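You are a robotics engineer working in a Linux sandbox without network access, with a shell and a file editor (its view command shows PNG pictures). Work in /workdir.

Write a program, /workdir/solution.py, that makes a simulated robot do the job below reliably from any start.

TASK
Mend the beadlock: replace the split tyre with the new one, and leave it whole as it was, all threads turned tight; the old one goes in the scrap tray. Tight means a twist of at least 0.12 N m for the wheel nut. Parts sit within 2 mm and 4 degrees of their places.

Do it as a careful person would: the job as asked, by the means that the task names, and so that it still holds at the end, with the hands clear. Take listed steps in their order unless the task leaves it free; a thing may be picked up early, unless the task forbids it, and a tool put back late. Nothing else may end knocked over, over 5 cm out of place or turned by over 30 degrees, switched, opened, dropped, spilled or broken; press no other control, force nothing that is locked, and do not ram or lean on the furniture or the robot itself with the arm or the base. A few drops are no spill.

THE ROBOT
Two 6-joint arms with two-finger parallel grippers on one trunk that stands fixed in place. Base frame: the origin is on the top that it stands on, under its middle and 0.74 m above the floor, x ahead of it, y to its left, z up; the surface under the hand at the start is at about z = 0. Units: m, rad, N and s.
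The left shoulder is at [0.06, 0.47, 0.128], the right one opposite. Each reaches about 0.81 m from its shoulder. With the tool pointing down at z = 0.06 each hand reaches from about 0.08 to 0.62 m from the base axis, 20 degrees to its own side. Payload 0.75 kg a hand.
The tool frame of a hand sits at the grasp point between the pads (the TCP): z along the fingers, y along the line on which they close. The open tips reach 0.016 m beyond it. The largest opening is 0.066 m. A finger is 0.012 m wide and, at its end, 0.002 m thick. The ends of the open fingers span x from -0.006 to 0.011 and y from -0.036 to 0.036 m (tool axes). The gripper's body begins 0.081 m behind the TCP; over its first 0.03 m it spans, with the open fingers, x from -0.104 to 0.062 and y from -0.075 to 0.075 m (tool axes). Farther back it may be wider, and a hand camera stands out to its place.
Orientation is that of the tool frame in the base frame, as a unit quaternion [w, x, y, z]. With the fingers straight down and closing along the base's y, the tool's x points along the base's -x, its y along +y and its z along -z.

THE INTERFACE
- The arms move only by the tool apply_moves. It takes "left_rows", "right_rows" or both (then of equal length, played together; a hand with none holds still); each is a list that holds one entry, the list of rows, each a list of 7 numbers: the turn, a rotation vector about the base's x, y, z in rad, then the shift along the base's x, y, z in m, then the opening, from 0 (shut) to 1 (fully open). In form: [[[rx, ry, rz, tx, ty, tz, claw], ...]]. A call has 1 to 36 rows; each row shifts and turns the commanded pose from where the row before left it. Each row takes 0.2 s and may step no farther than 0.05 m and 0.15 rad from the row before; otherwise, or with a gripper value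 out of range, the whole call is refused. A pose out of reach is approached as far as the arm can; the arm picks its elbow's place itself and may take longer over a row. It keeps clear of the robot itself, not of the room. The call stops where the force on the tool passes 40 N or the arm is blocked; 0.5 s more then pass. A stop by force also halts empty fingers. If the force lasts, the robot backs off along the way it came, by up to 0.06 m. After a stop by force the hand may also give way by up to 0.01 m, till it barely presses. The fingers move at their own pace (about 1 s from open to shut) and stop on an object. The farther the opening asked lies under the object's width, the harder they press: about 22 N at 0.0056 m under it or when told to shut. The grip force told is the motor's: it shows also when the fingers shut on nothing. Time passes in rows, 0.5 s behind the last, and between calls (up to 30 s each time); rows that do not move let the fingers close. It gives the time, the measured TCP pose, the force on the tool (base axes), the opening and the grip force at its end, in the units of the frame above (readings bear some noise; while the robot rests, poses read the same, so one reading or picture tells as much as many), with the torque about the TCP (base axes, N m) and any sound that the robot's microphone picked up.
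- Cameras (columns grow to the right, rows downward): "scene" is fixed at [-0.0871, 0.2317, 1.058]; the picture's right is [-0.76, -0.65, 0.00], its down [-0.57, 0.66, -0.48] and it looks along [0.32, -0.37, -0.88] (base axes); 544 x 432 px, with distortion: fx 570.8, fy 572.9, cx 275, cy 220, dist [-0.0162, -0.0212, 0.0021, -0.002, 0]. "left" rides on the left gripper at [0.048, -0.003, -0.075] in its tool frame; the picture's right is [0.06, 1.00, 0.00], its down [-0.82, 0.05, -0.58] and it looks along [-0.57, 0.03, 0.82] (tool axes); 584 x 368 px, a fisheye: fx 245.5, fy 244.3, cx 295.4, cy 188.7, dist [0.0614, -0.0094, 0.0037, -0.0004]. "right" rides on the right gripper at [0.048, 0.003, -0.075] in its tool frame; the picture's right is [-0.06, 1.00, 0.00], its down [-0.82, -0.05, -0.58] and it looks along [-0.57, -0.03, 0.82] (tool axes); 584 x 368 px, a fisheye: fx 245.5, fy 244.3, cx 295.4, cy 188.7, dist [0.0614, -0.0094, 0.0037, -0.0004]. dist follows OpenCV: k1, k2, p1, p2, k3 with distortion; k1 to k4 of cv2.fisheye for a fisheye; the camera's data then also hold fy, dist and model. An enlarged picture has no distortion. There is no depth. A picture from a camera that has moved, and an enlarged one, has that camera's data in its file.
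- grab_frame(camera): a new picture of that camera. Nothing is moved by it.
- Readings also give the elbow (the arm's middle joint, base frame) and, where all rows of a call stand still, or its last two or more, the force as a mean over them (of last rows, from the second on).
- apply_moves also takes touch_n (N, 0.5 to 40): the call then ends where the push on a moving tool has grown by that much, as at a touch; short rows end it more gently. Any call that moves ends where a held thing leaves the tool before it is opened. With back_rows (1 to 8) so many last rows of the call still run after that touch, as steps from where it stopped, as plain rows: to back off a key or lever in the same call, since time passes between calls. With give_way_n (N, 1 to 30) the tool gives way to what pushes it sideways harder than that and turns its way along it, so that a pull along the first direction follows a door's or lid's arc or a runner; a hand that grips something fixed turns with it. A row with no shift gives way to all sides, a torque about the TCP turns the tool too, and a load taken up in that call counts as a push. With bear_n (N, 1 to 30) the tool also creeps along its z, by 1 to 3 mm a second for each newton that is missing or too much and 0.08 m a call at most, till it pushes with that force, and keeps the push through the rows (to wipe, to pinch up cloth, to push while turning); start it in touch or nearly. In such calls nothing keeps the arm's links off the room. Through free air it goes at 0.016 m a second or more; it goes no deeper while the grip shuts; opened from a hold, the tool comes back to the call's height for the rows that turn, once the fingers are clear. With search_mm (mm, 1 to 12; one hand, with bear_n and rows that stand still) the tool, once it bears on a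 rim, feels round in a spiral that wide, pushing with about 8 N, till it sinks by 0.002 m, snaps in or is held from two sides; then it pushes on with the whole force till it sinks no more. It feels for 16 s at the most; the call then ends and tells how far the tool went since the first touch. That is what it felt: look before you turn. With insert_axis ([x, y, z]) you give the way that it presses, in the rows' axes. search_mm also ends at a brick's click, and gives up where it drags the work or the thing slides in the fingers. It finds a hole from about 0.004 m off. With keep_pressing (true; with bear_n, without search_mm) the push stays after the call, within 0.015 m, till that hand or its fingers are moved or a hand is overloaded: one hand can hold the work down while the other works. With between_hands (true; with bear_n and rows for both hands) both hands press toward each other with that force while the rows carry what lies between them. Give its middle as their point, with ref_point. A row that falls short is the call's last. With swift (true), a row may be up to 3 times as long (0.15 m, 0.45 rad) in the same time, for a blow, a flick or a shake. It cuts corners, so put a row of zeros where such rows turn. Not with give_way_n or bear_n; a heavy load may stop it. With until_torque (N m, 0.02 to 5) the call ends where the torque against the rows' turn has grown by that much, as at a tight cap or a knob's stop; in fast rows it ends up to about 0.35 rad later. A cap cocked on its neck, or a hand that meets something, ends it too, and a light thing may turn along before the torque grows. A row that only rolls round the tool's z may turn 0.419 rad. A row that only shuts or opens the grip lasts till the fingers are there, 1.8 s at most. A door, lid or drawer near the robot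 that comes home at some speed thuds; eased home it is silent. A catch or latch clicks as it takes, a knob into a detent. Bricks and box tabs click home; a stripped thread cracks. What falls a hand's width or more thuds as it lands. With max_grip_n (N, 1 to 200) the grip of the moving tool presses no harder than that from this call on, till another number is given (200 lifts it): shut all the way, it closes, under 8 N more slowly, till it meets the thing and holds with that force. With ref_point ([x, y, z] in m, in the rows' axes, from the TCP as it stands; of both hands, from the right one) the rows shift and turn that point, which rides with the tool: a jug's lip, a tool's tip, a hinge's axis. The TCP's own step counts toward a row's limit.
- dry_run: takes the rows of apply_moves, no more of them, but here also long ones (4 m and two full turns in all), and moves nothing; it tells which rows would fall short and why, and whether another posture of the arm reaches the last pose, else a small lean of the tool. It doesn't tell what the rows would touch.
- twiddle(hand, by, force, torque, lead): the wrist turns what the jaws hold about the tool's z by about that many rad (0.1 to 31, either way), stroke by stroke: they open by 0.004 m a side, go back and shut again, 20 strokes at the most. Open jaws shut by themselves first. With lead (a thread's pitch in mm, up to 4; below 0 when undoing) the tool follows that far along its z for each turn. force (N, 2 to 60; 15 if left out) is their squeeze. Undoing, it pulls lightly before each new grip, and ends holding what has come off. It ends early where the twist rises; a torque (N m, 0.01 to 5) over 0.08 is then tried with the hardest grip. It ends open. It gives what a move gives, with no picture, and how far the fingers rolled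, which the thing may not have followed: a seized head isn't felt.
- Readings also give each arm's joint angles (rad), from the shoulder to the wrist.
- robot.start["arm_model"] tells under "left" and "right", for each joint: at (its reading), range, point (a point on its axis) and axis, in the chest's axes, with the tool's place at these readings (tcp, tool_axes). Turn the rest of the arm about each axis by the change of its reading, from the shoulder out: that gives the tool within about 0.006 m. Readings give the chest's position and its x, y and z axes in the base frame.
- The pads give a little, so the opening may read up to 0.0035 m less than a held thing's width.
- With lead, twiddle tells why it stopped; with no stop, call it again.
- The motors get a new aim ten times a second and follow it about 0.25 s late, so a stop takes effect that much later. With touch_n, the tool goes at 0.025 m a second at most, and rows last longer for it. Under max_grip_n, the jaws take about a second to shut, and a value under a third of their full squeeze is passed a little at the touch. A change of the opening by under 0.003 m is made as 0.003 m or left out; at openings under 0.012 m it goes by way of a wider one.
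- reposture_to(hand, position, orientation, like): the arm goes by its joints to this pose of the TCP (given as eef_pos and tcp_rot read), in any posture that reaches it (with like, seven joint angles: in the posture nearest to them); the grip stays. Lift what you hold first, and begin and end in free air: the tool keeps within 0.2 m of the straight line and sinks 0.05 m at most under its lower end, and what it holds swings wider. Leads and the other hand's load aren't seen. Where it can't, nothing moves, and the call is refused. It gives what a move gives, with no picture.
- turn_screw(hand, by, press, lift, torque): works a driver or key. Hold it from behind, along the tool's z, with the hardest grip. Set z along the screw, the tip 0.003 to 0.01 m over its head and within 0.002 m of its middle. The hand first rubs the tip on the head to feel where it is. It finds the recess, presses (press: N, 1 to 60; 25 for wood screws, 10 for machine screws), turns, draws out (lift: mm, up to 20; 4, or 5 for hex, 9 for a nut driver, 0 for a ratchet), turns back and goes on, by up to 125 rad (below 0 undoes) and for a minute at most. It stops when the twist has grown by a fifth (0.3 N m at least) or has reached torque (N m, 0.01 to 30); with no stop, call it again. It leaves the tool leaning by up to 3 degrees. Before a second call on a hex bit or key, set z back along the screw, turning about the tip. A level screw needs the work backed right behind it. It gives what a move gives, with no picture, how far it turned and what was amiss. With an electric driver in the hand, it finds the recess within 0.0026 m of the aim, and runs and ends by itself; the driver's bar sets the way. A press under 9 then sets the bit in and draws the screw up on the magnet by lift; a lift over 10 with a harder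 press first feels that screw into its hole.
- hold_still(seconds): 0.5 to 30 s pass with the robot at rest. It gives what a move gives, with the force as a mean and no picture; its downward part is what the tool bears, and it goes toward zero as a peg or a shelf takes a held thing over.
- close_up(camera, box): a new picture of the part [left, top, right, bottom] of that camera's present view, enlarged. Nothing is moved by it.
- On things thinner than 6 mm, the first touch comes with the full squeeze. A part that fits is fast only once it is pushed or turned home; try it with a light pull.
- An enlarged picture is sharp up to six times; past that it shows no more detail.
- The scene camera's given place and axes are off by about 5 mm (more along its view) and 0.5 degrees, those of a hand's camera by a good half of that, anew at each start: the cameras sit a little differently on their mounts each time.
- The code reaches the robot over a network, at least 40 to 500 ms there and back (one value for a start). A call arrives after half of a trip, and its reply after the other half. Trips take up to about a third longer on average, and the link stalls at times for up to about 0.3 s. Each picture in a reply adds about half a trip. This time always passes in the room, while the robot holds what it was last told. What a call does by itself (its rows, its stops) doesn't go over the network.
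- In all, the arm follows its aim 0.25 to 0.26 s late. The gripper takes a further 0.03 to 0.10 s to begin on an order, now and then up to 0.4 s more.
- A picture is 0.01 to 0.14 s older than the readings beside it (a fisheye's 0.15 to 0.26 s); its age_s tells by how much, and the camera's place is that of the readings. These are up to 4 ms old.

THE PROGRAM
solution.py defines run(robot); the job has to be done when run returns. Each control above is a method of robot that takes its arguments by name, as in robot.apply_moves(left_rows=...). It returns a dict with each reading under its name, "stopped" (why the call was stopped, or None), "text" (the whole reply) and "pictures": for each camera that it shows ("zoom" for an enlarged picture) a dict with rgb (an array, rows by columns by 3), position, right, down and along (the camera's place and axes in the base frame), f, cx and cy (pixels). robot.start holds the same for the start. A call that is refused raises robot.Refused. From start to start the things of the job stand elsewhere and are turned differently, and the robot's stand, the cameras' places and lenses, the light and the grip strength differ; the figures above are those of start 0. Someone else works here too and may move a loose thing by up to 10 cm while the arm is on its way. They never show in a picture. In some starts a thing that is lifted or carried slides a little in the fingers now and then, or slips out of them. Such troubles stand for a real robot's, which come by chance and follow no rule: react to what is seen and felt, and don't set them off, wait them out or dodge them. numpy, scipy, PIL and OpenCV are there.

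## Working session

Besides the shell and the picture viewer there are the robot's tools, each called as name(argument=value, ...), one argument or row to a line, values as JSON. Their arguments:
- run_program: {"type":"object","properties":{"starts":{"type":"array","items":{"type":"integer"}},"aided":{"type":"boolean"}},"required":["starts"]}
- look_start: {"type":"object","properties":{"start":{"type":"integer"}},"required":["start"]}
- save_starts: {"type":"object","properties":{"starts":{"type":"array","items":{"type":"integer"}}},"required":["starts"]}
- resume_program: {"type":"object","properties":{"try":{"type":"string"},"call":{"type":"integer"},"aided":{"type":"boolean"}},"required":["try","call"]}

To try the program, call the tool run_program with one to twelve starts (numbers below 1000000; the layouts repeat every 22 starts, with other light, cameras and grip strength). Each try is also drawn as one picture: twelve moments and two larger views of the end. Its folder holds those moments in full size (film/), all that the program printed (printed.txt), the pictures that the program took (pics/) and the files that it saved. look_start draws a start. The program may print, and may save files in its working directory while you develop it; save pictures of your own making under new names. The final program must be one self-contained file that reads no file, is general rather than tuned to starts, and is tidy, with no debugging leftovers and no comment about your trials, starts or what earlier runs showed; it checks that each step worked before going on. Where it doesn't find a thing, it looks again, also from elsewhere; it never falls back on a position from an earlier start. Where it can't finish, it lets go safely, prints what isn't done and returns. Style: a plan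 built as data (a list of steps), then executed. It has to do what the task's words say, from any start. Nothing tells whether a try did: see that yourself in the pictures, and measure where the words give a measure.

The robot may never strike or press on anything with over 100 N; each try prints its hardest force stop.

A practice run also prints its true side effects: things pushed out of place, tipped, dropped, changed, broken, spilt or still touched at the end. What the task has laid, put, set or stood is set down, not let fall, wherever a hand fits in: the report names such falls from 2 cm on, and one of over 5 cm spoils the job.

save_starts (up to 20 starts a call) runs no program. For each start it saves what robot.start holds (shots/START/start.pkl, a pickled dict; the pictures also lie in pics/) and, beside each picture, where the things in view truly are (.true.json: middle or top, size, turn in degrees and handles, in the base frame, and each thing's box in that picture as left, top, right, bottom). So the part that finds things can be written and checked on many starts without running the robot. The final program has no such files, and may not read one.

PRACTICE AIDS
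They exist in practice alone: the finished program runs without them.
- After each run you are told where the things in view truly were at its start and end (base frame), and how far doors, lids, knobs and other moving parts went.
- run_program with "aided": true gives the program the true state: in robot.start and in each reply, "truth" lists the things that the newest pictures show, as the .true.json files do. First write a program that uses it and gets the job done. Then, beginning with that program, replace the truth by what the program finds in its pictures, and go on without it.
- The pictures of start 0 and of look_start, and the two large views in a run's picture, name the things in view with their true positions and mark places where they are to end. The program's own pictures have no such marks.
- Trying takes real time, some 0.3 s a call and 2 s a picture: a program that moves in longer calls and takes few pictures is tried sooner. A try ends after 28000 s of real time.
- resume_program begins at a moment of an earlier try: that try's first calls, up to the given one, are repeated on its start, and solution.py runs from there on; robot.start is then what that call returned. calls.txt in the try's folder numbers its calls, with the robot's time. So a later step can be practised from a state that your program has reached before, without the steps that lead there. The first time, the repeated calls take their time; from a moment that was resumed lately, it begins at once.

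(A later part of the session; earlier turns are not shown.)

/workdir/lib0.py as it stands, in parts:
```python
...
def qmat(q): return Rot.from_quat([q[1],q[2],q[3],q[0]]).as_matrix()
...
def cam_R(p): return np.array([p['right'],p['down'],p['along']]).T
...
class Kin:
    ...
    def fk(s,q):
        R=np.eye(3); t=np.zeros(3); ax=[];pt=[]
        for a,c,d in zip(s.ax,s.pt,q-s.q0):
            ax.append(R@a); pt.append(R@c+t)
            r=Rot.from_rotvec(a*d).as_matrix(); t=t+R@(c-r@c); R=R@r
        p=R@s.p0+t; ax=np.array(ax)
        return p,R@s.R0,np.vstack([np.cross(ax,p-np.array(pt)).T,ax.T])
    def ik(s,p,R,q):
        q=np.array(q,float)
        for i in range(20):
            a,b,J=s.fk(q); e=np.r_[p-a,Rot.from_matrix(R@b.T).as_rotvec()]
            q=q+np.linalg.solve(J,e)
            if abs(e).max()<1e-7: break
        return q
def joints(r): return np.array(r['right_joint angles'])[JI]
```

run_program(
  starts=[0,20],
  aided=true,
)

```text
start 0: the program ran to its end; ended at 118 s after 63 calls; force stops 0; side effects: none; picture: runs/006_start0/film.png
truly, at the start (base frame, m): new tyre middle [0.179, -0.24, 0.013], turned -150.0 degrees; bead ring middle [0.347, -0.15, 0.069], turned -90.0 degrees; spoked wheel face middle [0.347, -0.15, 0.08], turned -90.0 degrees; wheel nut middle [0.347, -0.15, 0.094], turned -90.0 degrees; split tyre middle [0.347, -0.15, 0.052], turned -90.0 degrees; scrap tray top [0.226, -0.016, 0.004], turned -92.0 degrees; white plug middle [0.339, 0.429, 0.005], turned -90.0 degrees; blue plug middle [0.339, 0.371, 0.006], turned -90.0 degrees; blue lead middle [0.242, 0.345, 0.003]; blue plug middle [0.339, 0.319, 0.006], turned -90.0 degrees; wiring chart middle [0.606, 0.48, 0.133], turned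 -90.0 degrees; red plug middle [0.339, 0.261, 0.006], turned -90.0 degrees; red lead middle [0.242, 0.235, 0.003]; red plug middle [0.339, 0.209, 0.006], turned -90.0 degrees; wheel leaflet middle [0.602, -0.112, 0.133], turned -92.0 degrees; scrap tray middle [0.226, -0.016, 0.015], turned -92.0 degrees
truly, at the end (base frame, m): new tyre middle [0.179, -0.24, 0.013], turned -150.0 degrees; bead ring middle [0.347, -0.15, 0.069], turned -90.0 degrees; spoked wheel face middle [0.347, -0.15, 0.08], turned -90.0 degrees; wheel nut middle [0.347, -0.15, 0.094], turned -90.0 degrees; split tyre middle [0.347, -0.15, 0.052], turned -90.0 degrees; scrap tray top [0.226, -0.016, 0.004], turned -92.0 degrees; scrap tray middle [0.226, -0.016, 0.015], turned -92.0 degrees; wheel leaflet middle [0.602, -0.112, 0.133], turned -92.0 degrees; white plug middle [0.339, 0.429, 0.005], turned -90.0 degrees; blue plug middle [0.339, 0.371, 0.006], turned -90.0 degrees; blue lead middle [0.242, 0.345, 0.003]; blue plug middle [0.339, 0.319, 0.006], turned -90.0 degrees; wiring chart middle [0.606, 0.48, 0.133], turned -90.0 degrees; red plug middle [0.339, 0.261, 0.006], turned -90.0 degrees; red plug middle [0.339, 0.209, 0.006], turned -90.0 degrees; red lead middle [0.242, 0.235, 0.003]

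start 20: the program ran to its end; ended at 110 s after 63 calls; force stops 0; side effects: none; picture: runs/006_start20/film.png
truly, at the start (base frame, m): new tyre middle [0.151, -0.351, 0.013], turned -137.0 degrees; bead ring middle [0.197, -0.25, 0.069], turned -90.0 degrees; spoked wheel face middle [0.197, -0.25, 0.08], turned -90.0 degrees; wheel nut middle [0.197, -0.25, 0.094], turned -90.0 degrees; split tyre middle [0.197, -0.25, 0.052], turned -90.0 degrees; scrap tray top [0.133, -0.11, 0.004], turned -65.0 degrees; wiring chart middle [0.456, 0.38, 0.133], turned -90.0 degrees; wheel leaflet middle [0.442, -0.254, 0.133], turned -101.0 degrees; white plug middle [0.189, 0.329, 0.005], turned -90.0 degrees; blue plug middle [0.189, 0.271, 0.006], turned -90.0 degrees; scrap tray middle [0.133, -0.11, 0.015], turned -65.0 degrees; blue plug middle [0.189, 0.219, 0.006], turned -90.0 degrees
truly, at the end (base frame, m): new tyre middle [0.151, -0.351, 0.013], turned -137.0 degrees; bead ring middle [0.197, -0.25, 0.069], turned -90.0 degrees; spoked wheel face middle [0.197, -0.25, 0.08], turned -90.0 degrees; wheel nut middle [0.197, -0.25, 0.094], turned -90.0 degrees; split tyre middle [0.197, -0.25, 0.052], turned -90.0 degrees; scrap tray top [0.133, -0.11, 0.004], turned -65.0 degrees; scrap tray middle [0.133, -0.11, 0.015], turned -65.0 degrees; wiring chart middle [0.456, 0.38, 0.133], turned -90.0 degrees; wheel leaflet middle [0.442, -0.254, 0.133], turned -101.0 degrees; white plug middle [0.189, 0.329, 0.005], turned -90.0 degrees; red plug middle [0.189, 0.109, 0.006], turned -90.0 degrees; blue plug middle [0.189, 0.271, 0.006], turned -90.0 degrees; red lead middle [0.092, 0.135, 0.003]; blue plug middle [0.189, 0.219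, 0.006], turned -90.0 degrees; red plug middle [0.189, 0.161, 0.006], turned -90.0 degrees
```

```bash
cd /workdir; python3 -c "import matplotlib; print(matplotlib.__version__)"; cat > an2.py <<'EOF'
from lib0 import *
import sys
s=int(sys.argv[2])
L=pickle.load(open(f'runs/{sys.argv[1]}_start{s}/log.pkl','rb')); st=pickle.load(open(f'shots/{s}/start.pkl','rb')); K=Kin(st)
q0=None
for name,r,cp,cR in L:
    if 'right_eef_pos' not in r: continue
    q=joints(r); qc=K.ik(cp,cR,q)
    if q0 is None: q0=qc
    print(name.split()[0],r['time'],' '.join('%4d'%x for x in (qc-q0)[1:2]*1000),'|',' '.join('%4d'%round(x) for x in (q-q0)*1000),'|',' '.join('%3d'%round(x) for x in (qc-q)*1000))
EOF
python3 an2.py 006 0
```

```text
go 2.3    0 |   -2  -25   32   -1   -1   -6 |   2  25 -32   1   1   6
pre 3.3  -45 |  -21  -25   53  -46  -49  -34 |  -6 -20  -8   1   4 -11
up 4.3  -40 |  -21  -27   58  -46  -52  -36 |  -3 -13 -18   6  12  -4
up 5.4  -35 |  -21  -28   58  -43  -50  -36 |   0  -7 -23   8  15   1
up 6.4  -30 |  -16  -28   55  -39  -42  -24 |  -2  -2 -25   9  12  -6
up 7.4  -25 |  -13  -28   51  -34  -40  -22 |  -2   3 -26   9  15  -3
up 8.6  -19 |   -9  -28   42  -29  -28  -15 |  -3   8 -22   9   8  -5
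up 9.7  -14 |   -9  -28   39  -24  -26  -15 |   0  13 -24   9  11   0
up 10.7  -10 |   -6  -27   34  -18  -19   -6 |   0  17 -24   8   9  -4
up 11.7   -5 |    0  -21   28  -11  -15   -1 |  -3  16 -23   6  10  -4
up 12.7    0 |    1  -16   27   -6  -14   -1 |  -1  16 -27   6  14   1
up 13.8    4 |    1  -11   21   -1  -10    6 |   2  16 -26   6  15  -1
up 14.8   10 |    5   -6   16    2   -7    9 |   1  16 -26   8  17   1
up 16.1   15 |   10   -2   13    9   -5   18 |  -1  17 -28   6  20  -3
up 17.1   20 |   12    1   11   15    0   18 |   0  19 -31   5  20   2
up 18.1   24 |   15    5    9   20    4   28 |   0  20 -34   5  21  -3
up 19.2   30 |   20   14   -1   25   13   30 |  -2  16 -29   5  17   0
up 20.2   34 |   27   21  -10   27   20   44 |  -6  14 -25   8  15  -9
up 21.3   39 |   27   22  -14   30   21   44 |  -3  18 -26  10  19  -4
up 22.3   45 |   29   31  -21   36   32   44 |  -2  14 -24   9  13   1
hold 25.1   45 |   31   31  -24   36   34   44 |  -4  14 -21   9  11   1
hold 27.9   45 |   31   33  -26   37   34   44 |  -4  12 -19   8  11   1
hold 30.8   45 |   31   33  -28   37   34   44 |  -4  12 -17   8  11   1
hold 33.6   45 |   31   34  -28   37   34   44 |  -4  11 -17   8  11   1
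hold 36.4   45 |   31   34  -28   37   35   46 |  -4  11 -17   8  10  -1
hold 39.2   45 |   31   34  -29   37   35   46 |  -4  11 -16   8  10  -1
dn 40.2   39 |   31   34  -29   36   35   46 |  -7   6 -11   4   5  -6
dn 41.3   34 |   26   34  -24   34   28   42 |  -5   1 -11   1   7  -7
dn 42.4   30 |   24   34  -22   25   27   41 |  -6  -4  -8   5   3 -11
dn 43.5   24 |   22   34  -14   22   18   39 |  -7  -9 -11   3   7 -14
dn 44.5   19 |   13   34  -10   20   16   25 |  -1 -14 -10   0   4  -5
dn 45.5   14 |   12   34   -5   16   11   25 |  -3 -19 -10  -1   4 -10
dn 46.7    9 |    8   33   -3    9    7   14 |  -2 -23  -7   1   3  -4
dn 47.7    4 |    6   28    4    4   -1   14 |  -3 -23  -9   1   6  -9
dn 48.7    0 |    3   24    7    1   -1    4 |  -3 -24  -7  -1   1  -4
dn 49.7   -5 |    0   17   14   -4  -10    4 |  -3 -22  -9  -1   5  -9
dn 50.8  -10 |   -2   12   20   -8  -15   -5 |  -4 -22 -10  -2   5  -5
dn 51.8  -15 |   -4    8   25  -13  -19   -6 |  -5 -23 -10  -2   4  -9
dn 52.8  -20 |   -6    1   30  -25  -26  -12 |  -6 -21 -10   5   6  -8
dn 53.8  -25 |  -11    1   30  -25  -28  -19 |  -4 -26  -5   0   3  -6
dn 55.0  -30 |  -14   -7   41  -29  -36  -20 |  -4 -23 -11  -1   6 -10
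dn 56.0  -35 |  -16  -13   44  -36  -43  -26 |  -5 -22  -9   1   8  -9
dn 57.0  -40 |  -21  -18   49  -36  -47  -36 |  -3 -22  -9  -4   7  -4
dn 58.0  -45 |  -23  -20   49  -46  -47  -38 |  -4 -25  -4   1   2  -7
zero 59.1  -45 |  -23  -23   53  -46  -49  -38 |  -4 -22  -8   1   4  -7
zero 60.1  -45 |  -23  -23   53  -46  -49  -38 |  -4 -22  -8   1   4  -7
zero 61.1  -45 |  -23  -23   55  -46  -49  -38 |  -4 -22 -10   1   4  -7
zero 62.2  -45 |  -23  -25   55  -46  -49  -38 |  -4 -20 -10   1   4  -7
zero 63.2  -45 |  -23  -25   55  -46  -49  -38 |  -4 -20 -10   1   4  -7
zero 64.3  -45 |  -23  -25   56  -48  -49  -38 |  -4 -20 -11   3   4  -7
fast 65.5   45 |   27   24  -15   36   27   44 |   0  21 -30   9  18   1
fast 66.8  -45 |  -27  -21   46  -41  -45  -43 |   0 -24  -1  -4   0  -2
fast 68.0   45 |   27   24  -17   32   30   42 |   0  21 -28  13  15   3
fast 69.2  -45 |  -21  -21   46  -45  -42  -40 |  -6 -24  -1   0  -3  -5
slow 72.3   44 |   29   28  -15   39   27   48 |  -2  17 -30   6  18  -3
slow 75.3  -45 |  -25  -23   56  -45  -50  -40 |  -2 -22 -11   0   5  -5
slow 78.3   45 |   29   28  -17   36   28   48 |  -2  17 -28   9  17  -3
slow 81.4  -45 |  -21  -23   53  -48  -49  -36 |  -6 -22  -8   3   4  -9
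mid 82.4    0 |   -2  -20   28   -6  -10    1 |   2  20 -28   6  10  -1
hold 91.2    0 |    0  -16   21   -4   -8    2 |   0  16 -21   4   8  -2
hold 100.0    0 |    0  -14   20   -4   -8    2 |   0  14 -20   4   8  -2
hold 108.9    0 |    1  -13   18   -4   -8    2 |  -1  13 -18   4   8  -2
hold 117.7    0 |    1  -11   18   -4   -8    2 |  -1  11 -18   4   8  -2Traceback (most recent call last):
  File "<string>", line 1, in <module>
    import matplotlib; print(matplotlib.__version__)
    ^^^^^^^^^^^^^^^^^
ModuleNotFoundError: No module named 'matplotlib'
```

```bash
cd /workdir; cat > an3.py <<'EOF'
from lib0 import *
from scipy.optimize import least_squares
views=pickle.load(open('tmp/views2.pkl','rb'))
for s in (0,5,13,20):
    st=pickle.load(open(f'shots/{s}/start.pkl','rb')); K=Kin(st)
    V=[v for v in views if v['s']==s and v['name']!='scenezoom']
    p=st['pictures']['right']; Rt=qmat(st['right_tcp_rot'])
    # nominal mount
    ts=[qmat(v['last']['right_tcp_rot']).T@(np.array(v['p']['position'])-v['last']['right_eef_pos']) for v in V]
    Rs=Rot.from_matrix([qmat(v['last']['right_tcp_rot']).T@cam_R(v['p']) for v in V]).mean().as_matrix()
    tm=np.median(ts,0)
    print(s,'mount',tm,Rs.T.round(3).tolist())
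    for v in V:
        Rr=Rot.from_matrix(v['R0']).as_matrix()@Rs.T; pr=np.array(v['p']['position'])-Rr@tm
        v['q']=K.ik(pr,Rr,joints(v['last'])); v['Rt']=v['R0']@Rot.from_rotvec(v['x'][:3]).as_matrix(); v['ot']=v['o0']+v['x'][3:]+v['c']
    def res(x,flex,full=False):
        out=[]
        for v in V:
            p,R,J=K.fk(v['q']); g=J[2]  # lever of tool weight
            dq=x[:6]+(np.r_[0,x[12],x[13],x[14],x[14],0]*g if flex else 0)
            p,R,_=K.fk(v['q']+dq)
            Rc=R@Rs@Rot.from_rotvec(x[9:12]).as_matrix(); o=p+R@(tm+x[6:9])
            dR=Rot.from_matrix(v['Rt']@Rc.T)
            out.append(np.r_[(v['ot']-o+dR.apply(p-o)-(p-o))*1000,np.degrees(dR.as_rotvec())*5])
        if full: return np.array(out)
        return np.r_[np.ravel(out),x[:6]/0.05*.4,x[6:9]/0.003*.4,x[9:12]/0.006*.4,x[12:]/0.1*.4]
    for flex in (0,1):
        x=least_squares(res,np.zeros(15),args=(flex,)).x
        r=res(x,flex,True)
        print(' dq deg',np.degrees(x[:6]).round(2),'mount',(x[6:9]*1000).round(1),np.degrees(x[9:12]).round(2),'flex',x[12:].round(3),'rms mm',r[:,:3].std(0).round(2),'deg',(r[:,3:].std(0)/5).round(2))
    if s in(5,13): print(np.c_[r[:,:3],r[:,3:]/5].round(2))
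EOF
python3 an3.py
```

```text
0 mount [ 0.048   0.0027 -0.0754] [[-0.058, 0.998, 0.0], [-0.816, -0.048, -0.576], [-0.575, -0.034, 0.818]]
 dq deg [ 0.79  0.21  0.24 -2.01 -0.74  5.96] mount [ 0.3 -2.4 -1.6] [-0.08 -0.04  0.11] flex [0. 0. 0.] rms mm [0.35 0.26 0.31] deg [0.1  0.08 0.05]
 dq deg [ 0.81  0.56 -0.61 -2.02 -0.71  5.98] mount [ 0.3 -2.4 -1.6] [-0.07 -0.03  0.11] flex [ 0.014 -0.049  0.007] rms mm [0.36 0.26 0.34] deg [0.07 0.08 0.05]
5 mount [ 0.0476  0.0029 -0.0753] [[-0.06, 0.998, 0.001], [-0.816, -0.049, -0.575], [-0.574, -0.036, 0.818]]
 dq deg [ 0.12  0.73 -1.17 -1.79  1.97 -0.81] mount [-1.5  2.2  0. ] [-0.24 -0.04 -0.07] flex [0. 0. 0.] rms mm [0.59 0.84 0.57] deg [0.09 0.14 0.09]
 dq deg [ 0.15  1.14 -0.29 -1.81  2.18 -0.8 ] mount [-1.5  2.2  0.9] [-0.26 -0.   -0.05] flex [ 0.023  0.064 -0.062] rms mm [0.63 0.86 0.39] deg [0.06 0.11 0.1 ]
[[ 0.56 -0.1  -0.09 -0.01  0.05 -0.03]
 [-0.23  0.14  1.12 -0.03  0.04 -0.01]
 [ 0.65  0.21 -0.1   0.   -0.04  0.12]
 [-0.73  0.02 -0.14 -0.    0.05  0.03]
 [ 0.36  1.04 -0.51 -0.01 -0.02  0.04]
 [-0.25 -0.94 -0.1  -0.01  0.05 -0.03]
 [-0.06  0.07  0.36 -0.03  0.03 -0.02]
 [ 0.21 -0.23  0.09  0.03 -0.09 -0.2 ]
 [ 0.34  0.11 -0.15 -0.05  0.07 -0.11]
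 [ 0.06  0.48 -0.32 -0.07 -0.06  0.17]
 [ 0.31  0.36 -0.52 -0.09  0.    0.04]
 [-0.21  0.08  0.2  -0.01  0.01 -0.08]
 [ 1.47 -0.71 -0.01  0.01  0.24 -0.08]
 [-0.97 -0.03  0.29  0.03 -0.06  0.09]
 [-0.77  2.22  0.43 -0.17 -0.29 -0.04]
 [ 0.98 -2.   -0.23  0.11  0.14  0.19]]
13 mount [ 0.0475  0.0028 -0.0753] [[-0.059, 0.998, -0.001], [-0.817, -0.049, -0.575], [-0.574, -0.033, 0.818]]
 dq deg [ 1.48  0.11 -0.19 -2.95 -0.74  3.85] mount [-3.3  1.4  2.5] [0.01 0.   0.05] flex [0. 0. 0.] rms mm [0.45 0.4  0.47] deg [0.1  0.1  0.04]
 dq deg [ 1.47  0.55  0.98 -2.95 -0.7   3.83] mount [-3.2  1.4  2.6] [-0.01  0.02  0.06] flex [ 0.019  0.073 -0.045] rms mm [0.46 0.35 0.42] deg [0.1  0.09 0.03]
[[ 0.24 -0.5  -0.58 -0.04  0.02 -0.05]
 [ 0.08  0.03 -0.1   0.    0.04  0.  ]
 [ 0.41  0.36 -0.23  0.03 -0.01  0.02]
 [-0.18 -0.15 -0.3   0.    0.11 -0.01]
 [ 0.07  0.06  0.12  0.02  0.04 -0.  ]
 [ 0.16 -0.35 -0.21  0.01  0.04  0.  ]
 [-0.17  0.02 -0.16 -0.    0.03  0.01]
 [-0.06 -0.   -0.21  0.05 -0.1  -0.01]
 [-0.02  0.4  -0.51 -0.03  0.01 -0.02]
 [-0.29 -0.06 -0.04 -0.05 -0.1   0.03]
 [-0.12  0.03 -0.11 -0.05 -0.06  0.  ]
 [ 0.2  -0.18 -0.16 -0.05 -0.04 -0.07]
 [-0.26  0.79  0.81  0.13  0.11  0.01]
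 [ 0.41  0.34  0.46  0.2  -0.02  0.07]
 [-1.63 -0.55  0.64 -0.16 -0.23 -0.07]
 [ 0.21  0.42  0.75 -0.22  0.12 -0.02]]
20 mount [ 0.0478  0.0031 -0.0754] [[-0.059, 0.998, -0.0], [-0.816, -0.049, -0.576], [-0.575, -0.034, 0.817]]
 dq deg [ 0.61 -0.26  0.86  0.13 -1.72  0.59] mount [ 1.6 -0.4 -3.9] [ 0.12 -0.24 -0.15] flex [0. 0. 0.] rms mm [0.48 0.48 0.44] deg [0.08 0.09 0.05]
 dq deg [ 0.62 -0.2   1.38  0.12 -1.68  0.6 ] mount [ 1.6 -0.5 -3.7] [ 0.13 -0.23 -0.15] flex [ 0.005  0.034 -0.005] rms mm [0.5  0.49 0.44] deg [0.08 0.09 0.05]
```

```bash
cd /workdir; mkdir -p src; cat > src/10_geometry.py <<'EOF'
import cv2
import numpy as np
from scipy.optimize import least_squares
from scipy.spatial.transform import Rotation

MM = 0.001
DEG = np.pi / 180
UP = np.array([0.0, 0.0, 1.0])


# ---------------------------------------------------------------- geometry

def frame(position=(0, 0, 0), turn=(0, 0, 0)):
    """A 4x4 pose from a position and a rotation vector or matrix."""
    pose = np.eye(4)
    turn = np.asarray(turn, float)
    pose[:3, :3] = turn if turn.ndim == 2 else cv2.Rodrigues(turn)[0]
    pose[:3, 3] = position
    return pose


def inverse(pose):
    return frame(-pose[:3, :3].T @ pose[:3, 3], pose[:3, :3].T)


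def apply(pose, points):
    return np.asarray(points, float) @ pose[:3, :3].T + pose[:3, 3]


def shifted(pose, shift):
    return frame(pose[:3, 3] + shift, pose[:3, :3])


def offset(start, end):
    """Shift and rotation vector, in world axes, that take one pose to another."""
    turn = Rotation.from_matrix(end[:3, :3] @ start[:3, :3].T).as_rotvec()
    return np.r_[end[:3, 3] - start[:3, 3], turn]


def moved(pose, step):
    """The inverse of offset: the pose after that shift and turn."""
    return frame(pose[:3, 3] + step[:3], frame(turn=step[3:])[:3, :3] @ pose[:3, :3])


def hand_down(position, yaw):
    """Tool pose with the fingers straight down; at yaw 0 they close along y."""
    return frame(position, (0, 0, yaw)) @ frame(turn=np.diag([-1.0, 1.0, -1.0]))


def yaw_of(tool):
    return np.arctan2(-tool[0, 1], tool[1, 1])


def lean(pose):
    """Angle between the pose's z axis and the vertical, either way up."""
    return np.arccos(min(1.0, abs(pose[2, 2])))


def wrap(angle, period=2 * np.pi):
    return (angle + period / 2) % period - period / 2


def norm(vector):
    return np.linalg.norm(vector, axis=-1)


def ramp(value, zero, one):
    return np.clip((value - zero) / (one - zero), 0, 1)


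class Chain:
    """The right arm's kinematics, over its six real joints."""
    JOINTS = [0, 1, 3, 4, 5, 6]

    def __init__(self, start):
        model = start["arm_model"]["right"]
        chest = np.array(start["chest position"])
        self.home = np.array(model["at"])[self.JOINTS]
        self.limits = np.array(model["range"])[self.JOINTS]
        self.points = np.array(model["point"])[self.JOINTS] + chest
        self.axes = np.array(model["axis"])[self.JOINTS]
        self.axes /= norm(self.axes)[:, None]
        tool_axes = Rotation.from_matrix(np.array(model["tool_axes"]).T).as_matrix()
        self.tool = frame(np.array(model["tcp"]) + chest, tool_axes)

    def forward(self, q):
        """Tool pose and Jacobian."""
        pose, axes, points = np.eye(4), [], []
        for axis, point, angle in zip(self.axes, self.points, q - self.home):
            axes.append(pose[:3, :3] @ axis)
            points.append(apply(pose, point))
            turn = cv2.Rodrigues(axis * angle)[0]
            pose = pose @ frame(point - turn @ point, turn)
        pose = pose @ self.tool
        axes = np.array(axes)
        return pose, np.vstack([np.cross(axes, pose[:3, 3] - np.array(points)).T, axes.T])

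    def pose(self, q):
        return self.forward(q)[0]

    def solve(self, target, q):
        """Joint angles near q that reach the target."""
        for _ in range(40):
            pose, jacobian = self.forward(q)
            error = offset(pose, target)
            if np.abs(error).max() < 1e-6:
                break
            step = np.linalg.solve(jacobian.T @ jacobian + 1e-6 * np.eye(6), jacobian.T @ error)
            q = q + step * min(1.0, 0.3 / np.abs(step).max())
        return q
EOF
cat > src/20_arm.py <<'EOF'


# ---------------------------------------------------------------- the arm

OPEN_WIDTH = 66 * MM
TIP_REACH = 16 * MM


class Arm:
    """Moves the right hand to true poses.

    Each joint rests anywhere within a friction band round its aim. The band's middle and half
    width are learned while moving; a joint is aimed at the band's edge while it has to move and
    at the middle to rest. `zero` holds the joints' errors as found with the hand camera.
    """
    STIFFNESS = np.array([80.0, 80.0, 80.0, 10.0, 10.0, 10.0])
    HALF_BAND = np.array([2.5, 15, 10, 4, 5, 3]) * 1e-3
    SCATTER = np.array([1.0, 1.5, 1.5, 2, 2.5, 3]) * 1e-3

    def __init__(self, robot):
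        self.robot = robot
        self.chain = Chain(robot.start)
        self.zero = np.zeros(6)
        self.claw = min(1.0, robot.start["right_gripper_width"] / OPEN_WIDTH)
        self.band = np.stack([np.zeros(6), self.HALF_BAND], axis=1)
        self.doubt = np.array([np.diag([(0.6 * h + 3e-3) ** 2, (0.3 * h) ** 2]) for h in self.HALF_BAND])
        self.read(robot.start)
        self.aim = self.q.copy()

    def read(self, reply):
        """Take in a reply; the tool's pose refines the coarser joint readings."""
        self.reply = reply
        self.width = reply["right_gripper_width"]
        w, x, y, z = reply["right_tcp_rot"]
        told = frame(reply["right_eef_pos"], Rotation.from_quat([x, y, z, w]).as_matrix())
        q = np.array(reply["right_joint angles"])[Chain.JOINTS]
        pose, jacobian = self.chain.forward(q)
        weight = np.array([12, 12, 12, 1, 1, 1.0])
        self.q = q + np.linalg.lstsq(np.vstack([jacobian * weight[:, None], np.eye(6)]),
                                     np.r_[offset(pose, told) * weight, np.zeros(6)], rcond=None)[0]

    @property
    def pose(self):
        return self.chain.pose(self.q + self.zero)

    def joints_for(self, target, near=None):
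        return self.chain.solve(target, (self.q if near is None else near) + self.zero) - self.zero

    def lost_aim(self):
        """The robot has set its aim anew: take the joints to rest in their bands' middles."""
        self.aim = self.q + self.band[:, 0]
        self.doubt[:, 0, 0] += (0.6 * self.HALF_BAND + 2e-3) ** 2

    def play(self, aims, claw=None, **options):
        """Send joint aims as rows; returns why the robot stopped, if it did."""
        self.claw = self.claw if claw is None else float(np.clip(claw, 0, 1))
        rows, pose = [], self.chain.pose(self.aim)
        for aim in aims:
            following = self.chain.pose(aim)
            step = offset(pose, following)
            parts = int(max(norm(step[:3]) / 0.049, norm(step[3:]) / 0.148)) + 1
            rows += [[float(v) for v in np.r_[step[3:], step[:3]] / parts] + [self.claw]] * parts
            pose = following
        for first in range(0, len(rows), 36):
            self.read(self.robot.apply_moves(right_rows=[rows[first:first + 36]], **options))
            if self.reply["stopped"]:
                self.lost_aim()
                return self.reply["stopped"]
        self.aim = aims[-1].copy()
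        return None

    def line(self, targets, speed):
        """Joint angles, one set a row, along straight lines through the targets."""
        path, pose = [self.q], self.pose
        for target in targets:
            step = offset(pose, target)
            count = int(max(norm(step[:3]) / (0.2 * speed), norm(step[3:]) / 0.12)) + 1
            for k in range(1, count + 1):
                path.append(self.joints_for(moved(pose, step * k / count), path[-1]))
            pose = target
        return np.array(path)

    def follow(self, path, learn=True, claw=None):
        """Lead the joints along the path against their friction, then let them rest."""
        middle, half = self.band.T
        steps = np.diff(path, axis=0)
        ahead = path[np.minimum(np.arange(len(steps)) + 4, len(steps))] - path[:-1]
        sense = np.zeros_like(steps)
        for k in range(len(steps)):
            before = sense[k - 1] if k else np.zeros(6)
            travel = ahead[k] if k else np.where(np.abs(ahead[0]) > 4e-4, ahead[0], 0)
            sense[k] = np.where(np.abs(travel) > 4e-4, np.sign(travel), before)
        aims = [path[0] + middle + 0.8 * half * sense[0]]
        aims += list(path[1:] + middle + half * sense)
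        aims += [aims[-1]] * 2 + [path[-1] + middle]
        stopped = self.play(aims, claw)
        if learn and not stopped:
            self.learn(path, sense[-1])
        return stopped

    def learn(self, path, sense):
        """A Kalman step on each joint's band from how far it fell short."""
        travel = np.abs(np.diff(path, axis=0)).sum(axis=0).max()
        for j in np.flatnonzero(sense):
            self.doubt[j] += np.diag([1.0, 0.3]) * ((0.02 * travel) ** 2 + 0.5e-3 ** 2)
            edge = np.array([1.0, sense[j]])
            short = path[-1, j] - self.q[j]
            if short * sense[j] > 0 and abs(self.q[j] - path[0, j]) < 0.3 * abs(path[-1, j] - path[0, j]):
                short += sense[j] * (0.08 * self.band[j, 1] + 0.5e-3)
            gain = self.doubt[j] @ edge / (edge @ self.doubt[j] @ edge + self.SCATTER[j] ** 2)
            self.band[j] += gain * short
            self.band[j, 1] = np.clip(self.band[j, 1], 0.3 * self.HALF_BAND[j], 2.2 * self.HALF_BAND[j])
            self.doubt[j] -= np.outer(gain, edge @ self.doubt[j])

    def move(self, *targets, speed=0.15, learn=True, claw=None):
        return self.follow(self.line(targets, speed), learn, claw)

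    def settle(self, target, within=0.4 * MM, tries=5):
        """Small moves till the fingertips are that near their place; returns the miss."""
        tips = (0, 0, TIP_REACH)
        for attempt in range(tries + 1):
            error = offset(self.pose, target)
            miss = apply(target, tips) - apply(self.pose, tips)
            askew = norm(error[3:5]) > 0.6 * DEG or abs(error[5]) > 1.2 * DEG
            if attempt == tries or (norm(miss * (1, 1, 0.6)) < within and not askew):
                break
            if askew:
                goal = self.joints_for(target)
            else:
                jacobian = self.chain.forward(self.q + self.zero)[1]
                goal = self.q + np.r_[np.linalg.solve(jacobian[:3, :3], miss), 0, 0, 0]
            if self.follow(np.array([self.q, goal])):
                break
        return norm(miss)

    def grip(self, width):
        self.play([self.aim], width / OPEN_WIDTH)
        return self.width
EOF
cat > dev_log.py <<'EOF'


# ---- development only: record every call
import pickle as _pickle, time as _time, sys as _sys, traceback as _tb
np.set_printoptions(precision=4, suppress=True, linewidth=220)
class Recorder:
    def __init__(s, robot):
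        s._r = robot; s.start = robot.start; s.Refused = robot.Refused; s.log = [('start', {}, robot.start)]; s.last_truth = robot.start.get('truth')
    def __getattr__(s, name):
        fn = getattr(s._r, name)
        def call(**kw):
            r = fn(**kw); s.log.append((name, kw, r)); s.last_truth = r.get('truth', s.last_truth); return r
        return call
    def note(s, tag, **kw): s.log.append(('note', dict(tag=tag, **kw), {}))
    def save(s): _pickle.dump(s.log, open('log.pkl', 'wb'))
    def truth(s, name):
        for th in s.last_truth or []:
            if th['name'] == name and 'centre' in th: return th
    def n(s): return sum(1 for l in s.log if l[0] not in ('note', 'start'))
def run(robot):
    rec = Recorder(robot); out = _sys.stdout; f = open('out.txt', 'w'); _sys.stdout = f
    try: experiment(rec)
    except Exception: _tb.print_exc(file=f); _tb.print_exc(file=out)
    finally:
        _sys.stdout = out; f.close(); rec.save()
EOF
cat > exp.py <<'EOF'
def experiment(robot):
    arm=Arm(robot); rng=np.random.default_rng(0)
    c=np.array(robot.truth('wheel nut')['centre'])
    def rep(tag,T):
        e=offset(T,arm.pose); print(tag,robot.n(),'e',(e[:3]*1000).round(1),(e[3:]/DEG).round(2),'dq',((arm.q-arm.joints_for(T))*1000).round(1),'b',(arm.band[:,0]*1000).round(0),'d',(arm.band[:,1]*1000).round(0))
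    for k in range(8):
        P=np.r_[c[:2]+rng.uniform(-0.1,0.1,2)*(k%2),0.17]
        T=hand_down(P,rng.uniform(-0.5,0.5)); arm.move(T); rep('far   ',T)
        arm.settle(T,0.3*MM); rep('settle',T)
        T=shifted(T,[0,0,-0.03]); arm.move(T,speed=0.03); rep('down  ',T)
        arm.settle(T,0.3*MM); rep('settle',T)
        T=shifted(T,rng.uniform(-0.001,0.001,3)); arm.settle(T,0.3*MM); rep('nudge ',T)
        arm.read(robot.hold_still(seconds=3)); rep('hold  ',T)
EOF
cat > build.sh <<'EOF'
#!/bin/bash
# dev build: all sources + experiment + recorder
cat src/[0-8]*.py > solution.py; echo >> solution.py; cat ${1:-exp.py} dev_log.py >> solution.py; python3 -m py_compile solution.py && echo built
EOF
chmod +x build.sh; ./build.sh
```

```text
built
```

run_program(
  starts=[0,20],
  aided=true,
)

```text
start 0: the program ran to its end; ended at 283 s after 135 calls; force stops 0; side effects: none; picture: runs/007_start0/film.png
truly, at the start (base frame, m): new tyre middle [0.179, -0.24, 0.013], turned -150.0 degrees; bead ring middle [0.347, -0.15, 0.069], turned -90.0 degrees; spoked wheel face middle [0.347, -0.15, 0.08], turned -90.0 degrees; wheel nut middle [0.347, -0.15, 0.094], turned -90.0 degrees; split tyre middle [0.347, -0.15, 0.052], turned -90.0 degrees; scrap tray top [0.226, -0.016, 0.004], turned -92.0 degrees; white plug middle [0.339, 0.429, 0.005], turned -90.0 degrees; blue plug middle [0.339, 0.371, 0.006], turned -90.0 degrees; blue lead middle [0.242, 0.345, 0.003]; blue plug middle [0.339, 0.319, 0.006], turned -90.0 degrees; wiring chart middle [0.606, 0.48, 0.133], turned -90.0 degrees; red plug middle [0.339, 0.261, 0.006], turned -90.0 degrees; red lead middle [0.242, 0.235, 0.003]; red plug middle [0.339, 0.209, 0.006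], turned -90.0 degrees; wheel leaflet middle [0.602, -0.112, 0.133], turned -92.0 degrees; scrap tray middle [0.226, -0.016, 0.015], turned -92.0 degrees
truly, at the end (base frame, m): new tyre middle [0.179, -0.24, 0.013], turned -150.0 degrees; bead ring middle [0.347, -0.15, 0.069], turned -90.0 degrees; spoked wheel face middle [0.347, -0.15, 0.08], turned -90.0 degrees; wheel nut middle [0.347, -0.15, 0.094], turned -90.0 degrees; split tyre middle [0.347, -0.15, 0.052], turned -90.0 degrees; scrap tray top [0.226, -0.016, 0.004], turned -92.0 degrees; wheel leaflet middle [0.602, -0.112, 0.133], turned -92.0 degrees; scrap tray middle [0.226, -0.016, 0.015], turned -92.0 degrees; white plug middle [0.339, 0.429, 0.005], turned -90.0 degrees; blue plug middle [0.339, 0.371, 0.006], turned -90.0 degrees; blue lead middle [0.242, 0.345, 0.003]; blue plug middle [0.339, 0.319, 0.006], turned -90.0 degrees; wiring chart middle [0.606, 0.48, 0.133], turned -90.0 degrees; red plug middle [0.339, 0.261, 0.006], turned -90.0 degrees; red lead middle [0.242, 0.235, 0.003]; red plug middle [0.339, 0.209, 0.006], turned -90.0 degrees

start 20: the program ran to its end; ended at 250 s after 125 calls; force stops 0; side effects: none; picture: runs/007_start20/film.png
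truly, at the start (base frame, m): new tyre middle [0.151, -0.351, 0.013], turned -137.0 degrees; bead ring middle [0.197, -0.25, 0.069], turned -90.0 degrees; spoked wheel face middle [0.197, -0.25, 0.08], turned -90.0 degrees; wheel nut middle [0.197, -0.25, 0.094], turned -90.0 degrees; split tyre middle [0.197, -0.25, 0.052], turned -90.0 degrees; scrap tray top [0.133, -0.11, 0.004], turned -65.0 degrees; wiring chart middle [0.456, 0.38, 0.133], turned -90.0 degrees; wheel leaflet middle [0.442, -0.254, 0.133], turned -101.0 degrees; white plug middle [0.189, 0.329, 0.005], turned -90.0 degrees; blue plug middle [0.189, 0.271, 0.006], turned -90.0 degrees; scrap tray middle [0.133, -0.11, 0.015], turned -65.0 degrees; blue plug middle [0.189, 0.219, 0.006], turned -90.0 degrees
truly, at the end (base frame, m): new tyre middle [0.151, -0.351, 0.013], turned -137.0 degrees; bead ring middle [0.197, -0.25, 0.069], turned -90.0 degrees; spoked wheel face middle [0.197, -0.25, 0.08], turned -90.0 degrees; wheel nut middle [0.197, -0.25, 0.094], turned -90.0 degrees; split tyre middle [0.197, -0.25, 0.052], turned -90.0 degrees; scrap tray top [0.133, -0.11, 0.004], turned -65.0 degrees; wheel leaflet middle [0.442, -0.254, 0.133], turned -101.0 degrees; scrap tray middle [0.133, -0.11, 0.015], turned -65.0 degrees; wiring chart middle [0.456, 0.38, 0.133], turned -90.0 degrees; white plug middle [0.189, 0.329, 0.005], turned -90.0 degrees; blue plug middle [0.189, 0.271, 0.006], turned -90.0 degrees; red plug middle [0.189, 0.109, 0.006], turned -90.0 degrees; blue plug middle [0.189, 0.219, 0.006], turned -90.0 degrees
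```

```bash
cd /workdir; cat runs/007_start0/out.txt | cut -c1-170; cut -c1-62 runs/007_start20/out.txt | grep -v hold
```

```text
far    1 e [-1.9 -2.  -4.6] [-0.74 -0.09  0.27] dq [ 4.8 -1.6 17.8 -9.8 -7.5  1.3] b [ -4.   1. -14.   8.   6.  -1.] d [ 1. 15. 13.  2.  3.  3.]
settle 6 e [-0.1  0.7  0.2] [-0.11  0.02 -0.23] dq [ 1.8  2.7 -4.5 -1.1  3.5  5.8] b [ -6.  -7. -13.   9.   5.  -3.] d [ 2. 20.  9.  4.  3.  5.]
down   7 e [-0.3 -0.6 -0.7] [-0.13  0.17 -0.19] dq [-0.7  0.8  1.2  0.7  1.6  2.5] b [ -5.  -8. -13.   9.   4.  -4.] d [ 2. 20.  9.  3.  3.  5.]
settle 12 e [ 0.6 -0.1  0.2] [-0.21 -0.01 -0.43] dq [ 0.   2.6 -4.5 -2.7  4.5  8.2] b [ -6.  -6. -13.   9.   4.  -4.] d [ 2. 20.  8.  3.  3.  5.]
nudge  17 e [0.4 0.5 1. ] [-0.41 -0.24 -0.51] dq [ 3.7  3.  -7.7 -8.   7.2 14.2] b [ -7.  -3. -14.   9.   4.  -4.] d [ 2. 21.  8.  3.  3.  5.]
hold   18 e [0.5 0.6 1.3] [-0.38 -0.27 -0.51] dq [ 3.7  2.7 -8.3 -8.   7.4 14.2] b [ -7.  -3. -14.   9.   4.  -4.] d [ 2. 21.  8.  3.  3.  5.]
far    19 e [ 0.5  0.3 -3.8] [0.16 0.49 0.01] dq [-3.8  5.3  4.2  8.3 -6.1 -4.2] b [ -4.  -7. -17.   3.   9.  -1.] d [ 3. 20.  8.  1.  4.  4.]
settle 24 e [ 0.4 -0.2  0.9] [ 0.09  0.1  -0.1 ] dq [-1.9  0.2 -3.4  2.4  3.  -0.1] b [ -3.  -4. -21.   3.   8.  -1.] d [ 2. 22.  6.  1.  4.  5.]
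down   25 e [ 0.2 -0.3 -0.6] [ 0.02  0.03 -0.02] dq [-0.9 -0.1  2.2  0.6 -2.  -0.6] b [ -2.  -4. -22.   3.   9.  -1.] d [ 3. 22.  5.  1.  3.  5.]
settle 30 e [-0.7  0.3 -0.8] [ 0.    0.1  -0.23] dq [ 1.   0.3  2.2  1.4 -1.4  4.8] b [ -2.  -3. -23.   3.  10.  -2.] d [ 2. 21.  5.  1.  4.  4.]
nudge  35 e [ 1.  -0.2 -0.5] [ 0.36 -0.2  -0.52] dq [ -2.5  -3.2   6.8   1.4 -10.6   6.3] b [ -3.  -6. -22.   3.  10.  -2.] d [ 3. 22.  7.  1.  4.  4.]
hold   36 e [ 0.9 -0.1  0.2] [ 0.49 -0.11 -0.55] dq [-3.3 -4.   5.9  4.  -9.6  5.8] b [ -3.  -6. -22.   3.  10.  -2.] d [ 3. 22.  7.  1.  4.  4.]
far    37 e [0.6 1.  3.5] [ 0.55 -0.13 -0.27] dq [-1.7 -3.3 -7.1  4.8  1.7  2.5] b [ -2.  -4. -17.  -0.   9.  -3.] d [ 2. 22.  9.  2.  3.  4.]
settle 42 e [0.8 0.3 0.4] [-0.28  0.14  0.08] dq [-0.2  5.9 -9.9 -1.5  9.1 -1.5] b [ -1.  -3. -18.  -0.   9.  -3.] d [ 3. 22.  9.  2.  3.  4.]
down   43 e [-1.6 -2.1 -1.9] [-0.31  0.37  0.04] dq [-1.1 -1.8  9.   1.3  1.1 -2.1] b [ -1.  -2. -23.  -1.   8.  -2.] d [ 3. 23.  7.  2.  4.  5.]
settle 48 e [1.1 0.1 2.6] [ 0.32 -0.35  0.73] dq [ -1.4  -4.7  -2.   -0.7  -1.6 -14. ] b [ -0.   1. -24.  -1.   8.  -2.] d [ 3. 22. 10.  2.  4.  5.]
nudge  53 e [-0.3 -0.5 -0.2] [-0.01 -0.13  0.66] dq [  0.6  -2.8   4.7  -1.9  -3.2 -10.5] b [  0.   1. -22.  -1.   9.  -2.] d [ 3. 22.  7.  2.  5.  5.]
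hold   54 e [-0.1 -0.4  0.6] [ 0.01 -0.2   0.67] dq [  0.7  -3.4   2.9  -2.5  -2.  -10.4] b [  0.   1. -22.  -1.   9.  -2.] d [ 3. 22.  7.  2.  5.  5.]
far    55 e [-0.4  0.7  2.8] [-0.41 -0.35  0.36] dq [  6.7   0.7 -10.3  -9.4  11.4   1.9] b [ -5.   1. -14.   6.   1.  -3.] d [ 2. 22. 10.  4.  2.  5.]
settle 60 e [ 0.7 -0.2 -0.3] [-0.28 -0.3   0.03] dq [ 2.   1.2 -0.6 -7.3 -0.1  2.5] b [ -4.  -1. -14.   8.   0.  -4.] d [ 3. 21. 10.  4.  2.  6.]
down   61 e [-0.2 -1.4 -1.4] [-0.39  0.09  0.06] dq [-0.1  1.4  3.  -3.2  2.  -0.3] b [ -4.  -1. -16.   9.  -1.  -4.] d [ 3. 21.  9.  5.  3.  6.]
settle 66 e [-1.3 -0.4 -0.9] [-0.51 -0.32  0.4 ] dq [  7.   -0.8   4.3 -10.3  -0.    2.7] b [ -4.  -1. -14.   9.  -1.  -4.] d [ 2. 21.  8.  5.  3.  6.]
nudge  71 e [ 0.1 -0.2  1.6] [ 0.04 -0.24 -0.18] dq [ 1.  -3.5 -0.8 -3.   1.1  4.8] b [ -4.  -1. -14.  10.  -0.  -4.] d [ 3. 19.  8.  5.  3.  6.]
hold   72 e [ 0.1 -0.1  1.8] [ 0.06 -0.26 -0.18] dq [ 1.1 -3.7 -1.2 -2.9  1.2  4.9] b [ -4.  -1. -14.  10.  -0.  -4.] d [ 3. 19.  8.  5.  3.  6.]
far    73 e [-0.4  1.5 -1.3] [0.71 0.6  0.  ] dq [-4.5  2.   1.5 16.2 -5.6 -6.5] b [ -1.  -2. -15.  -2.   4.   1.] d [ 2. 19.  8.  1.  4.  4.]
settle 78 e [ 0.4  0.1 -0.4] [ 0.6   0.19 -0.37] dq [-4.9 -2.4  4.8  9.5 -8.   0.4] b [  2.   0. -20.  -3.   4.   5.] d [ 4. 21.  6.  2.  5.  7.]
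down   79 e [ 0.5  1.5 -0.6] [ 0.3  -0.16  0.11] dq [ 0.8  1.4 -0.   1.5 -7.1 -1.5] b [  1.  -0. -20.  -4.   8.   5.] d [ 4. 21.  6.  2.  2.  6.]
settle 84 e [-0.5  0.2 -0.6] [0.02 0.14 0.09] dq [ 0.2  0.9  0.7  2.1 -0.1 -1.8] b [  3.   0. -21.  -4.   8.   5.] d [ 2. 20.  6.  3.  2.  6.]
nudge  89 e [0.3 0.2 0.8] [-0.14 -0.17 -0.59] dq [ 1.5  0.7 -3.7 -3.9  3.  12.6] b [  1.   1. -21.  -4.   8.   5.] d [ 3. 20.  7.  3.  2.  6.]
hold   90 e [0.4 0.4 1.1] [-0.05 -0.23 -0.59] dq [ 1.6 -0.  -3.7 -3.7  1.7 12.5] b [  1.   1. -21.  -4.   8.   5.] d [ 3. 20.  7.  3.  2.  6.]
far    91 e [ 0.7 -0.9 -1.1] [-0.56 -0.35 -0.22] dq [  2.6   1.7   1.2 -11.3  -0.7   7.5] b [ -1.   0. -22.   4.   8.  -0.] d [ 4. 20.  8.  5.  2.  4.]
settle 96 e [0.2 0.1 0.4] [-0.38  0.15  0.16] dq [ 1.3  5.1 -9.  -3.1 10.2 -1.2] b [ -3.  -1. -18.   6.   7.  -4.] d [ 2. 20.  5.  6.  2.  7.]
down   97 e [ 0.2  0.9 -0.6] [0.05 0.16 0.04] dq [ 0.1  3.9 -3.8  2.6  1.3 -1.2] b [ -3.  -3. -16.   4.   6.  -4.] d [ 2. 19.  6.  5.  2.  7.]
settle 101 e [-0.1  0.1  0.3] [0.1  0.1  0.01] dq [-0.8  0.  -1.   2.6  1.2 -1.5] b [ -3.  -0. -19.   4.   6.  -4.] d [ 2. 20.  7.  5.  2.  7.]
nudge  104 e [-0.1 -0.1  0.2] [ 0.11  0.07 -0.01] dq [-1.  -1.1  1.1  2.3 -0.5 -1.2] b [ -3.  -0. -19.   4.   6.  -4.] d [ 2. 20.  6.  5.  2.  7.]
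hold   105 e [-0.2 -0.4  0.2] [ 0.15  0.02 -0.02] dq [-1.3 -2.4  3.   2.2 -2.2 -1.4] b [ -3.  -0. -19.   4.   6.  -4.] d [ 2. 20.  6.  5.  2.  7.]
far    106 e [-0.1 -1.1 -1.2] [0.22 0.25 0.32] dq [ -4.3  -2.4   7.5   5.9  -5.  -10.6] b [  0.   2. -25.   0.  10.   4.] d [ 3. 19.  8.  7.  3.  4.]
settle 111 e [-0.9 -0.1  0. ] [-0.02 -0.03  0.09] dq [ 1.7 -2.2  3.2 -0.7 -1.1  0.3] b [  1.   4. -24.  -1.   7.   5.] d [ 2. 20.  7.  8.  2.  5.]
down   112 e [0.1 1.  0. ] [ 0.06  0.3  -0.25] dq [-0.8  4.6 -6.7  4.6  4.9  2.7] b [  1.   2. -20.  -3.   5.   5.] d [ 2. 19.  8.  6.  3.  5.]
settle 116 e [-0.1  0.1 -0. ] [-0.07  0.42 -0.37] dq [-1.8  3.9 -5.6  4.7  7.6  3.6] b [  1.   0. -18.  -3.   5.   5.] d [ 2. 20.  9.  6.  3.  5.]
nudge  116 e [ 0.2 -0.   0.3] [-0.07  0.42 -0.37] dq [-2.5  3.9 -6.9  4.7  8.8  2.9] b [  1.   0. -18.  -3.   5.   5.] d [ 2. 20.  9.  6.  3.  5.]
hold   117 e [-0.  -0.   0.7] [-0.06  0.36 -0.29] dq [-1.9  2.7 -6.2  4.1  8.4  2.3] b [  1.   0. -18.  -3.   5.   5.] d [ 2. 20.  9.  6.  3.  5.]
far    118 e [-1.1  0.   0.2] [-0.2  -0.25 -0.05] dq [ 4.3 -3.2  3.9 -5.5 -1.5  6. ] b [ -2.   3. -21.   1.   7.   1.] d [ 3. 19.  9.  4.  3.  3.]
settle 123 e [0.6 0.9 1.2] [ 0.28 -0.94  0.01] dq [  4.2  -7.1   6.1  -7.8 -14.2   5. ] b [ -2.   0. -20.   1.   7.   1.] d [ 2. 20. 10.  4.  3.  3.]
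down   124 e [ 0.2 -0.7 -1.1] [-0.19  0.12 -0.08] dq [-1.1  2.3  0.5 -1.1  1.1  0.6] b [ -1.  -1. -20.   1.   6.   0.] d [ 2. 20. 10.  5.  4.  4.]
settle 129 e [0.2 0.  1.3] [ 0.11 -0.2  -0.1 ] dq [ 0.2 -3.1 -0.1 -1.  -0.8  2.2] b [ -2.   3. -20.   1.   6.   0.] d [ 2. 19. 10.  5.  4.  4.]
nudge  134 e [-0.   0.1 -0.5] [ 0.07 -0.25 -0.07] dq [ 1.2 -2.1  4.9 -2.1 -6.8  2.9] b [ -1.   3. -22.   1.   6.   0.] d [ 2. 19.  9.  5.  4.  4.]
hold   135 e [-0.1 -0.1 -0.3] [ 0.05 -0.23 -0.08] dq [ 1.  -2.7  5.  -2.2 -5.8  2.8] b [ -1.   3. -22.   1.   6.   0.] d [ 2. 19.  9.  5.  4.  4.]
far    1 e [-1.7 -2.1 -2.5] [-1.01  0.16 -0.03] dq [ 6.7  4.  
settle 6 e [-0.5 -1.7 -1.6] [-0.38 -0.06 -0.1 ] dq [ 1.8 -1.  
down   7 e [1.1 0.6 0.2] [-0.14 -0.07 -0.06] dq [-0.6  4.4 -4.
settle 12 e [0.1 0.6 0.4] [-0.08 -0.11 -0.08] dq [ 2.8  1.7 -2
nudge  17 e [-0.  0.  0.] [ 0.15 -0.29 -0.37] dq [ 2.3 -3.3  2
far    19 e [-0.3 -0.9 -1.5] [ 0.1   0.07 -0.2 ] dq [-1.9 -2.4
settle 24 e [-0.2  0.5  0.1] [0.32 0.   0.38] dq [-0.4 -2.1  1
down   25 e [ 0.2  1.  -0. ] [ 0.22 -0.36  0.22] dq [ 3.4 -1.1
settle 30 e [-0.1  0.  -0.1] [ 0.18 -0.25  0.22] dq [ 1.7 -3.2
nudge  35 e [-0.3  0.2  0.3] [ 0.22 -0.18  0.48] dq [ 1.5 -3.5
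far    37 e [0.1 1.2 3.1] [0.57 0.07 0.05] dq [-2.7 -3.7 -7.2 
settle 42 e [ 0.   0.1 -0.3] [-0.08  0.61  0.19] dq [ -6.3   5
down   43 e [ 1.  -0.9  0.2] [-0.1  -0.24 -0.01] dq [-1.6 -1.6
settle 48 e [-0.1 -1.  -0.3] [-0.31 -0.05 -0.14] dq [ 1.2  0.1
nudge  53 e [-1.8 -0.7 -1.1] [-0.42  0.08  0.4 ] dq [ 6.6  0.8
far    55 e [-1.4 -1.1 -0.8] [-0.75  0.22  0.04] dq [ 5.1  4.3
settle 57 e [-0.  -0.   0.3] [ 0.06 -0.13 -0.12] dq [ 1.4 -1.7
down   58 e [0.8 0.5 0.8] [ 0.03 -0.12 -0.13] dq [-0.7  0.9 -3
settle 60 e [-0.1  0.2  0.1] [-0.09 -0.1  -0.14] dq [ 2.8  0.7
nudge  65 e [-0.5 -0.6  0.1] [-0.05 -0.13 -0.77] dq [ 3.  -2.8
far    67 e [ 1.   0.  -0.7] [0.57 0.4  0.  ] dq [-11.9  -0.8 
settle 72 e [0.2 0.4 0.5] [ 0.26 -0.1  -0.16] dq [-0.5 -2.1  0
down   73 e [ 0.  -0.7 -1.2] [ 0.14 -0.02 -0.13] dq [-2.2 -2.1
settle 78 e [0.1 0.  0.2] [ 0.05 -0.07 -0.57] dq [ 0.1 -0.9  0
nudge  81 e [0.  0.1 0.1] [-0.1   0.03 -0.85] dq [ 0.6  1.5 -1
far    83 e [-1.1  0.7  3. ] [-0.1  -0.44 -0.39] dq [10.2 -5.1
settle 88 e [ 1.7 -0.9  0.4] [ 0.24 -0.66  0.5 ] dq [ -2.6  -6
down   89 e [-0.1  0.5 -1.2] [-0.17  0.37  0.3 ] dq [-0.4  6.7
settle 91 e [ 0.1 -0.1  0.2] [-0.01 -0.03  0.59] dq [ -0.2  -0
nudge  93 e [-0.2 -0.1  0.1] [-0.21 -0.25  0.76] dq [ 4.6 -0.9
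far    95 e [ 0.8  0.3 -1.7] [0.32 0.1  0.14] dq [-5.4  1.   4
settle 100 e [ 0.1 -0.8  0.4] [-0.13 -0.02 -0.03] dq [-0.9 -1.
down   101 e [-0.7  0.4  0.1] [-0.18  0.18  0.02] dq [ 2.2  2.
settle 106 e [-0.1  0.2  0.1] [-0.15  0.14 -0.27] dq [ 0.2  2.
nudge  111 e [-0.2 -0.4 -0.6] [-0.42  0.35 -0.27] dq [-1.   5.
far    113 e [0.3 0.1 0.4] [-0.23 -0.1  -0.1 ] dq [ 2.7  2.  -
settle 114 e [ 0.1  0.3 -0.1] [-0.42 -0.1   0.16] dq [ 5.3  4.
down   115 e [-0.4  0.  -0.4] [-0.1  -0.12  0.15] dq [ 3.4 -0.
settle 119 e [ 0.1 -0.1  0. ] [-0.22 -0.55 -0.56] dq [  7.7  -
nudge  124 e [-0.1 -1.2 -0.7] [-0.22 -0.14 -0.42] dq [ 1.  -1.
```

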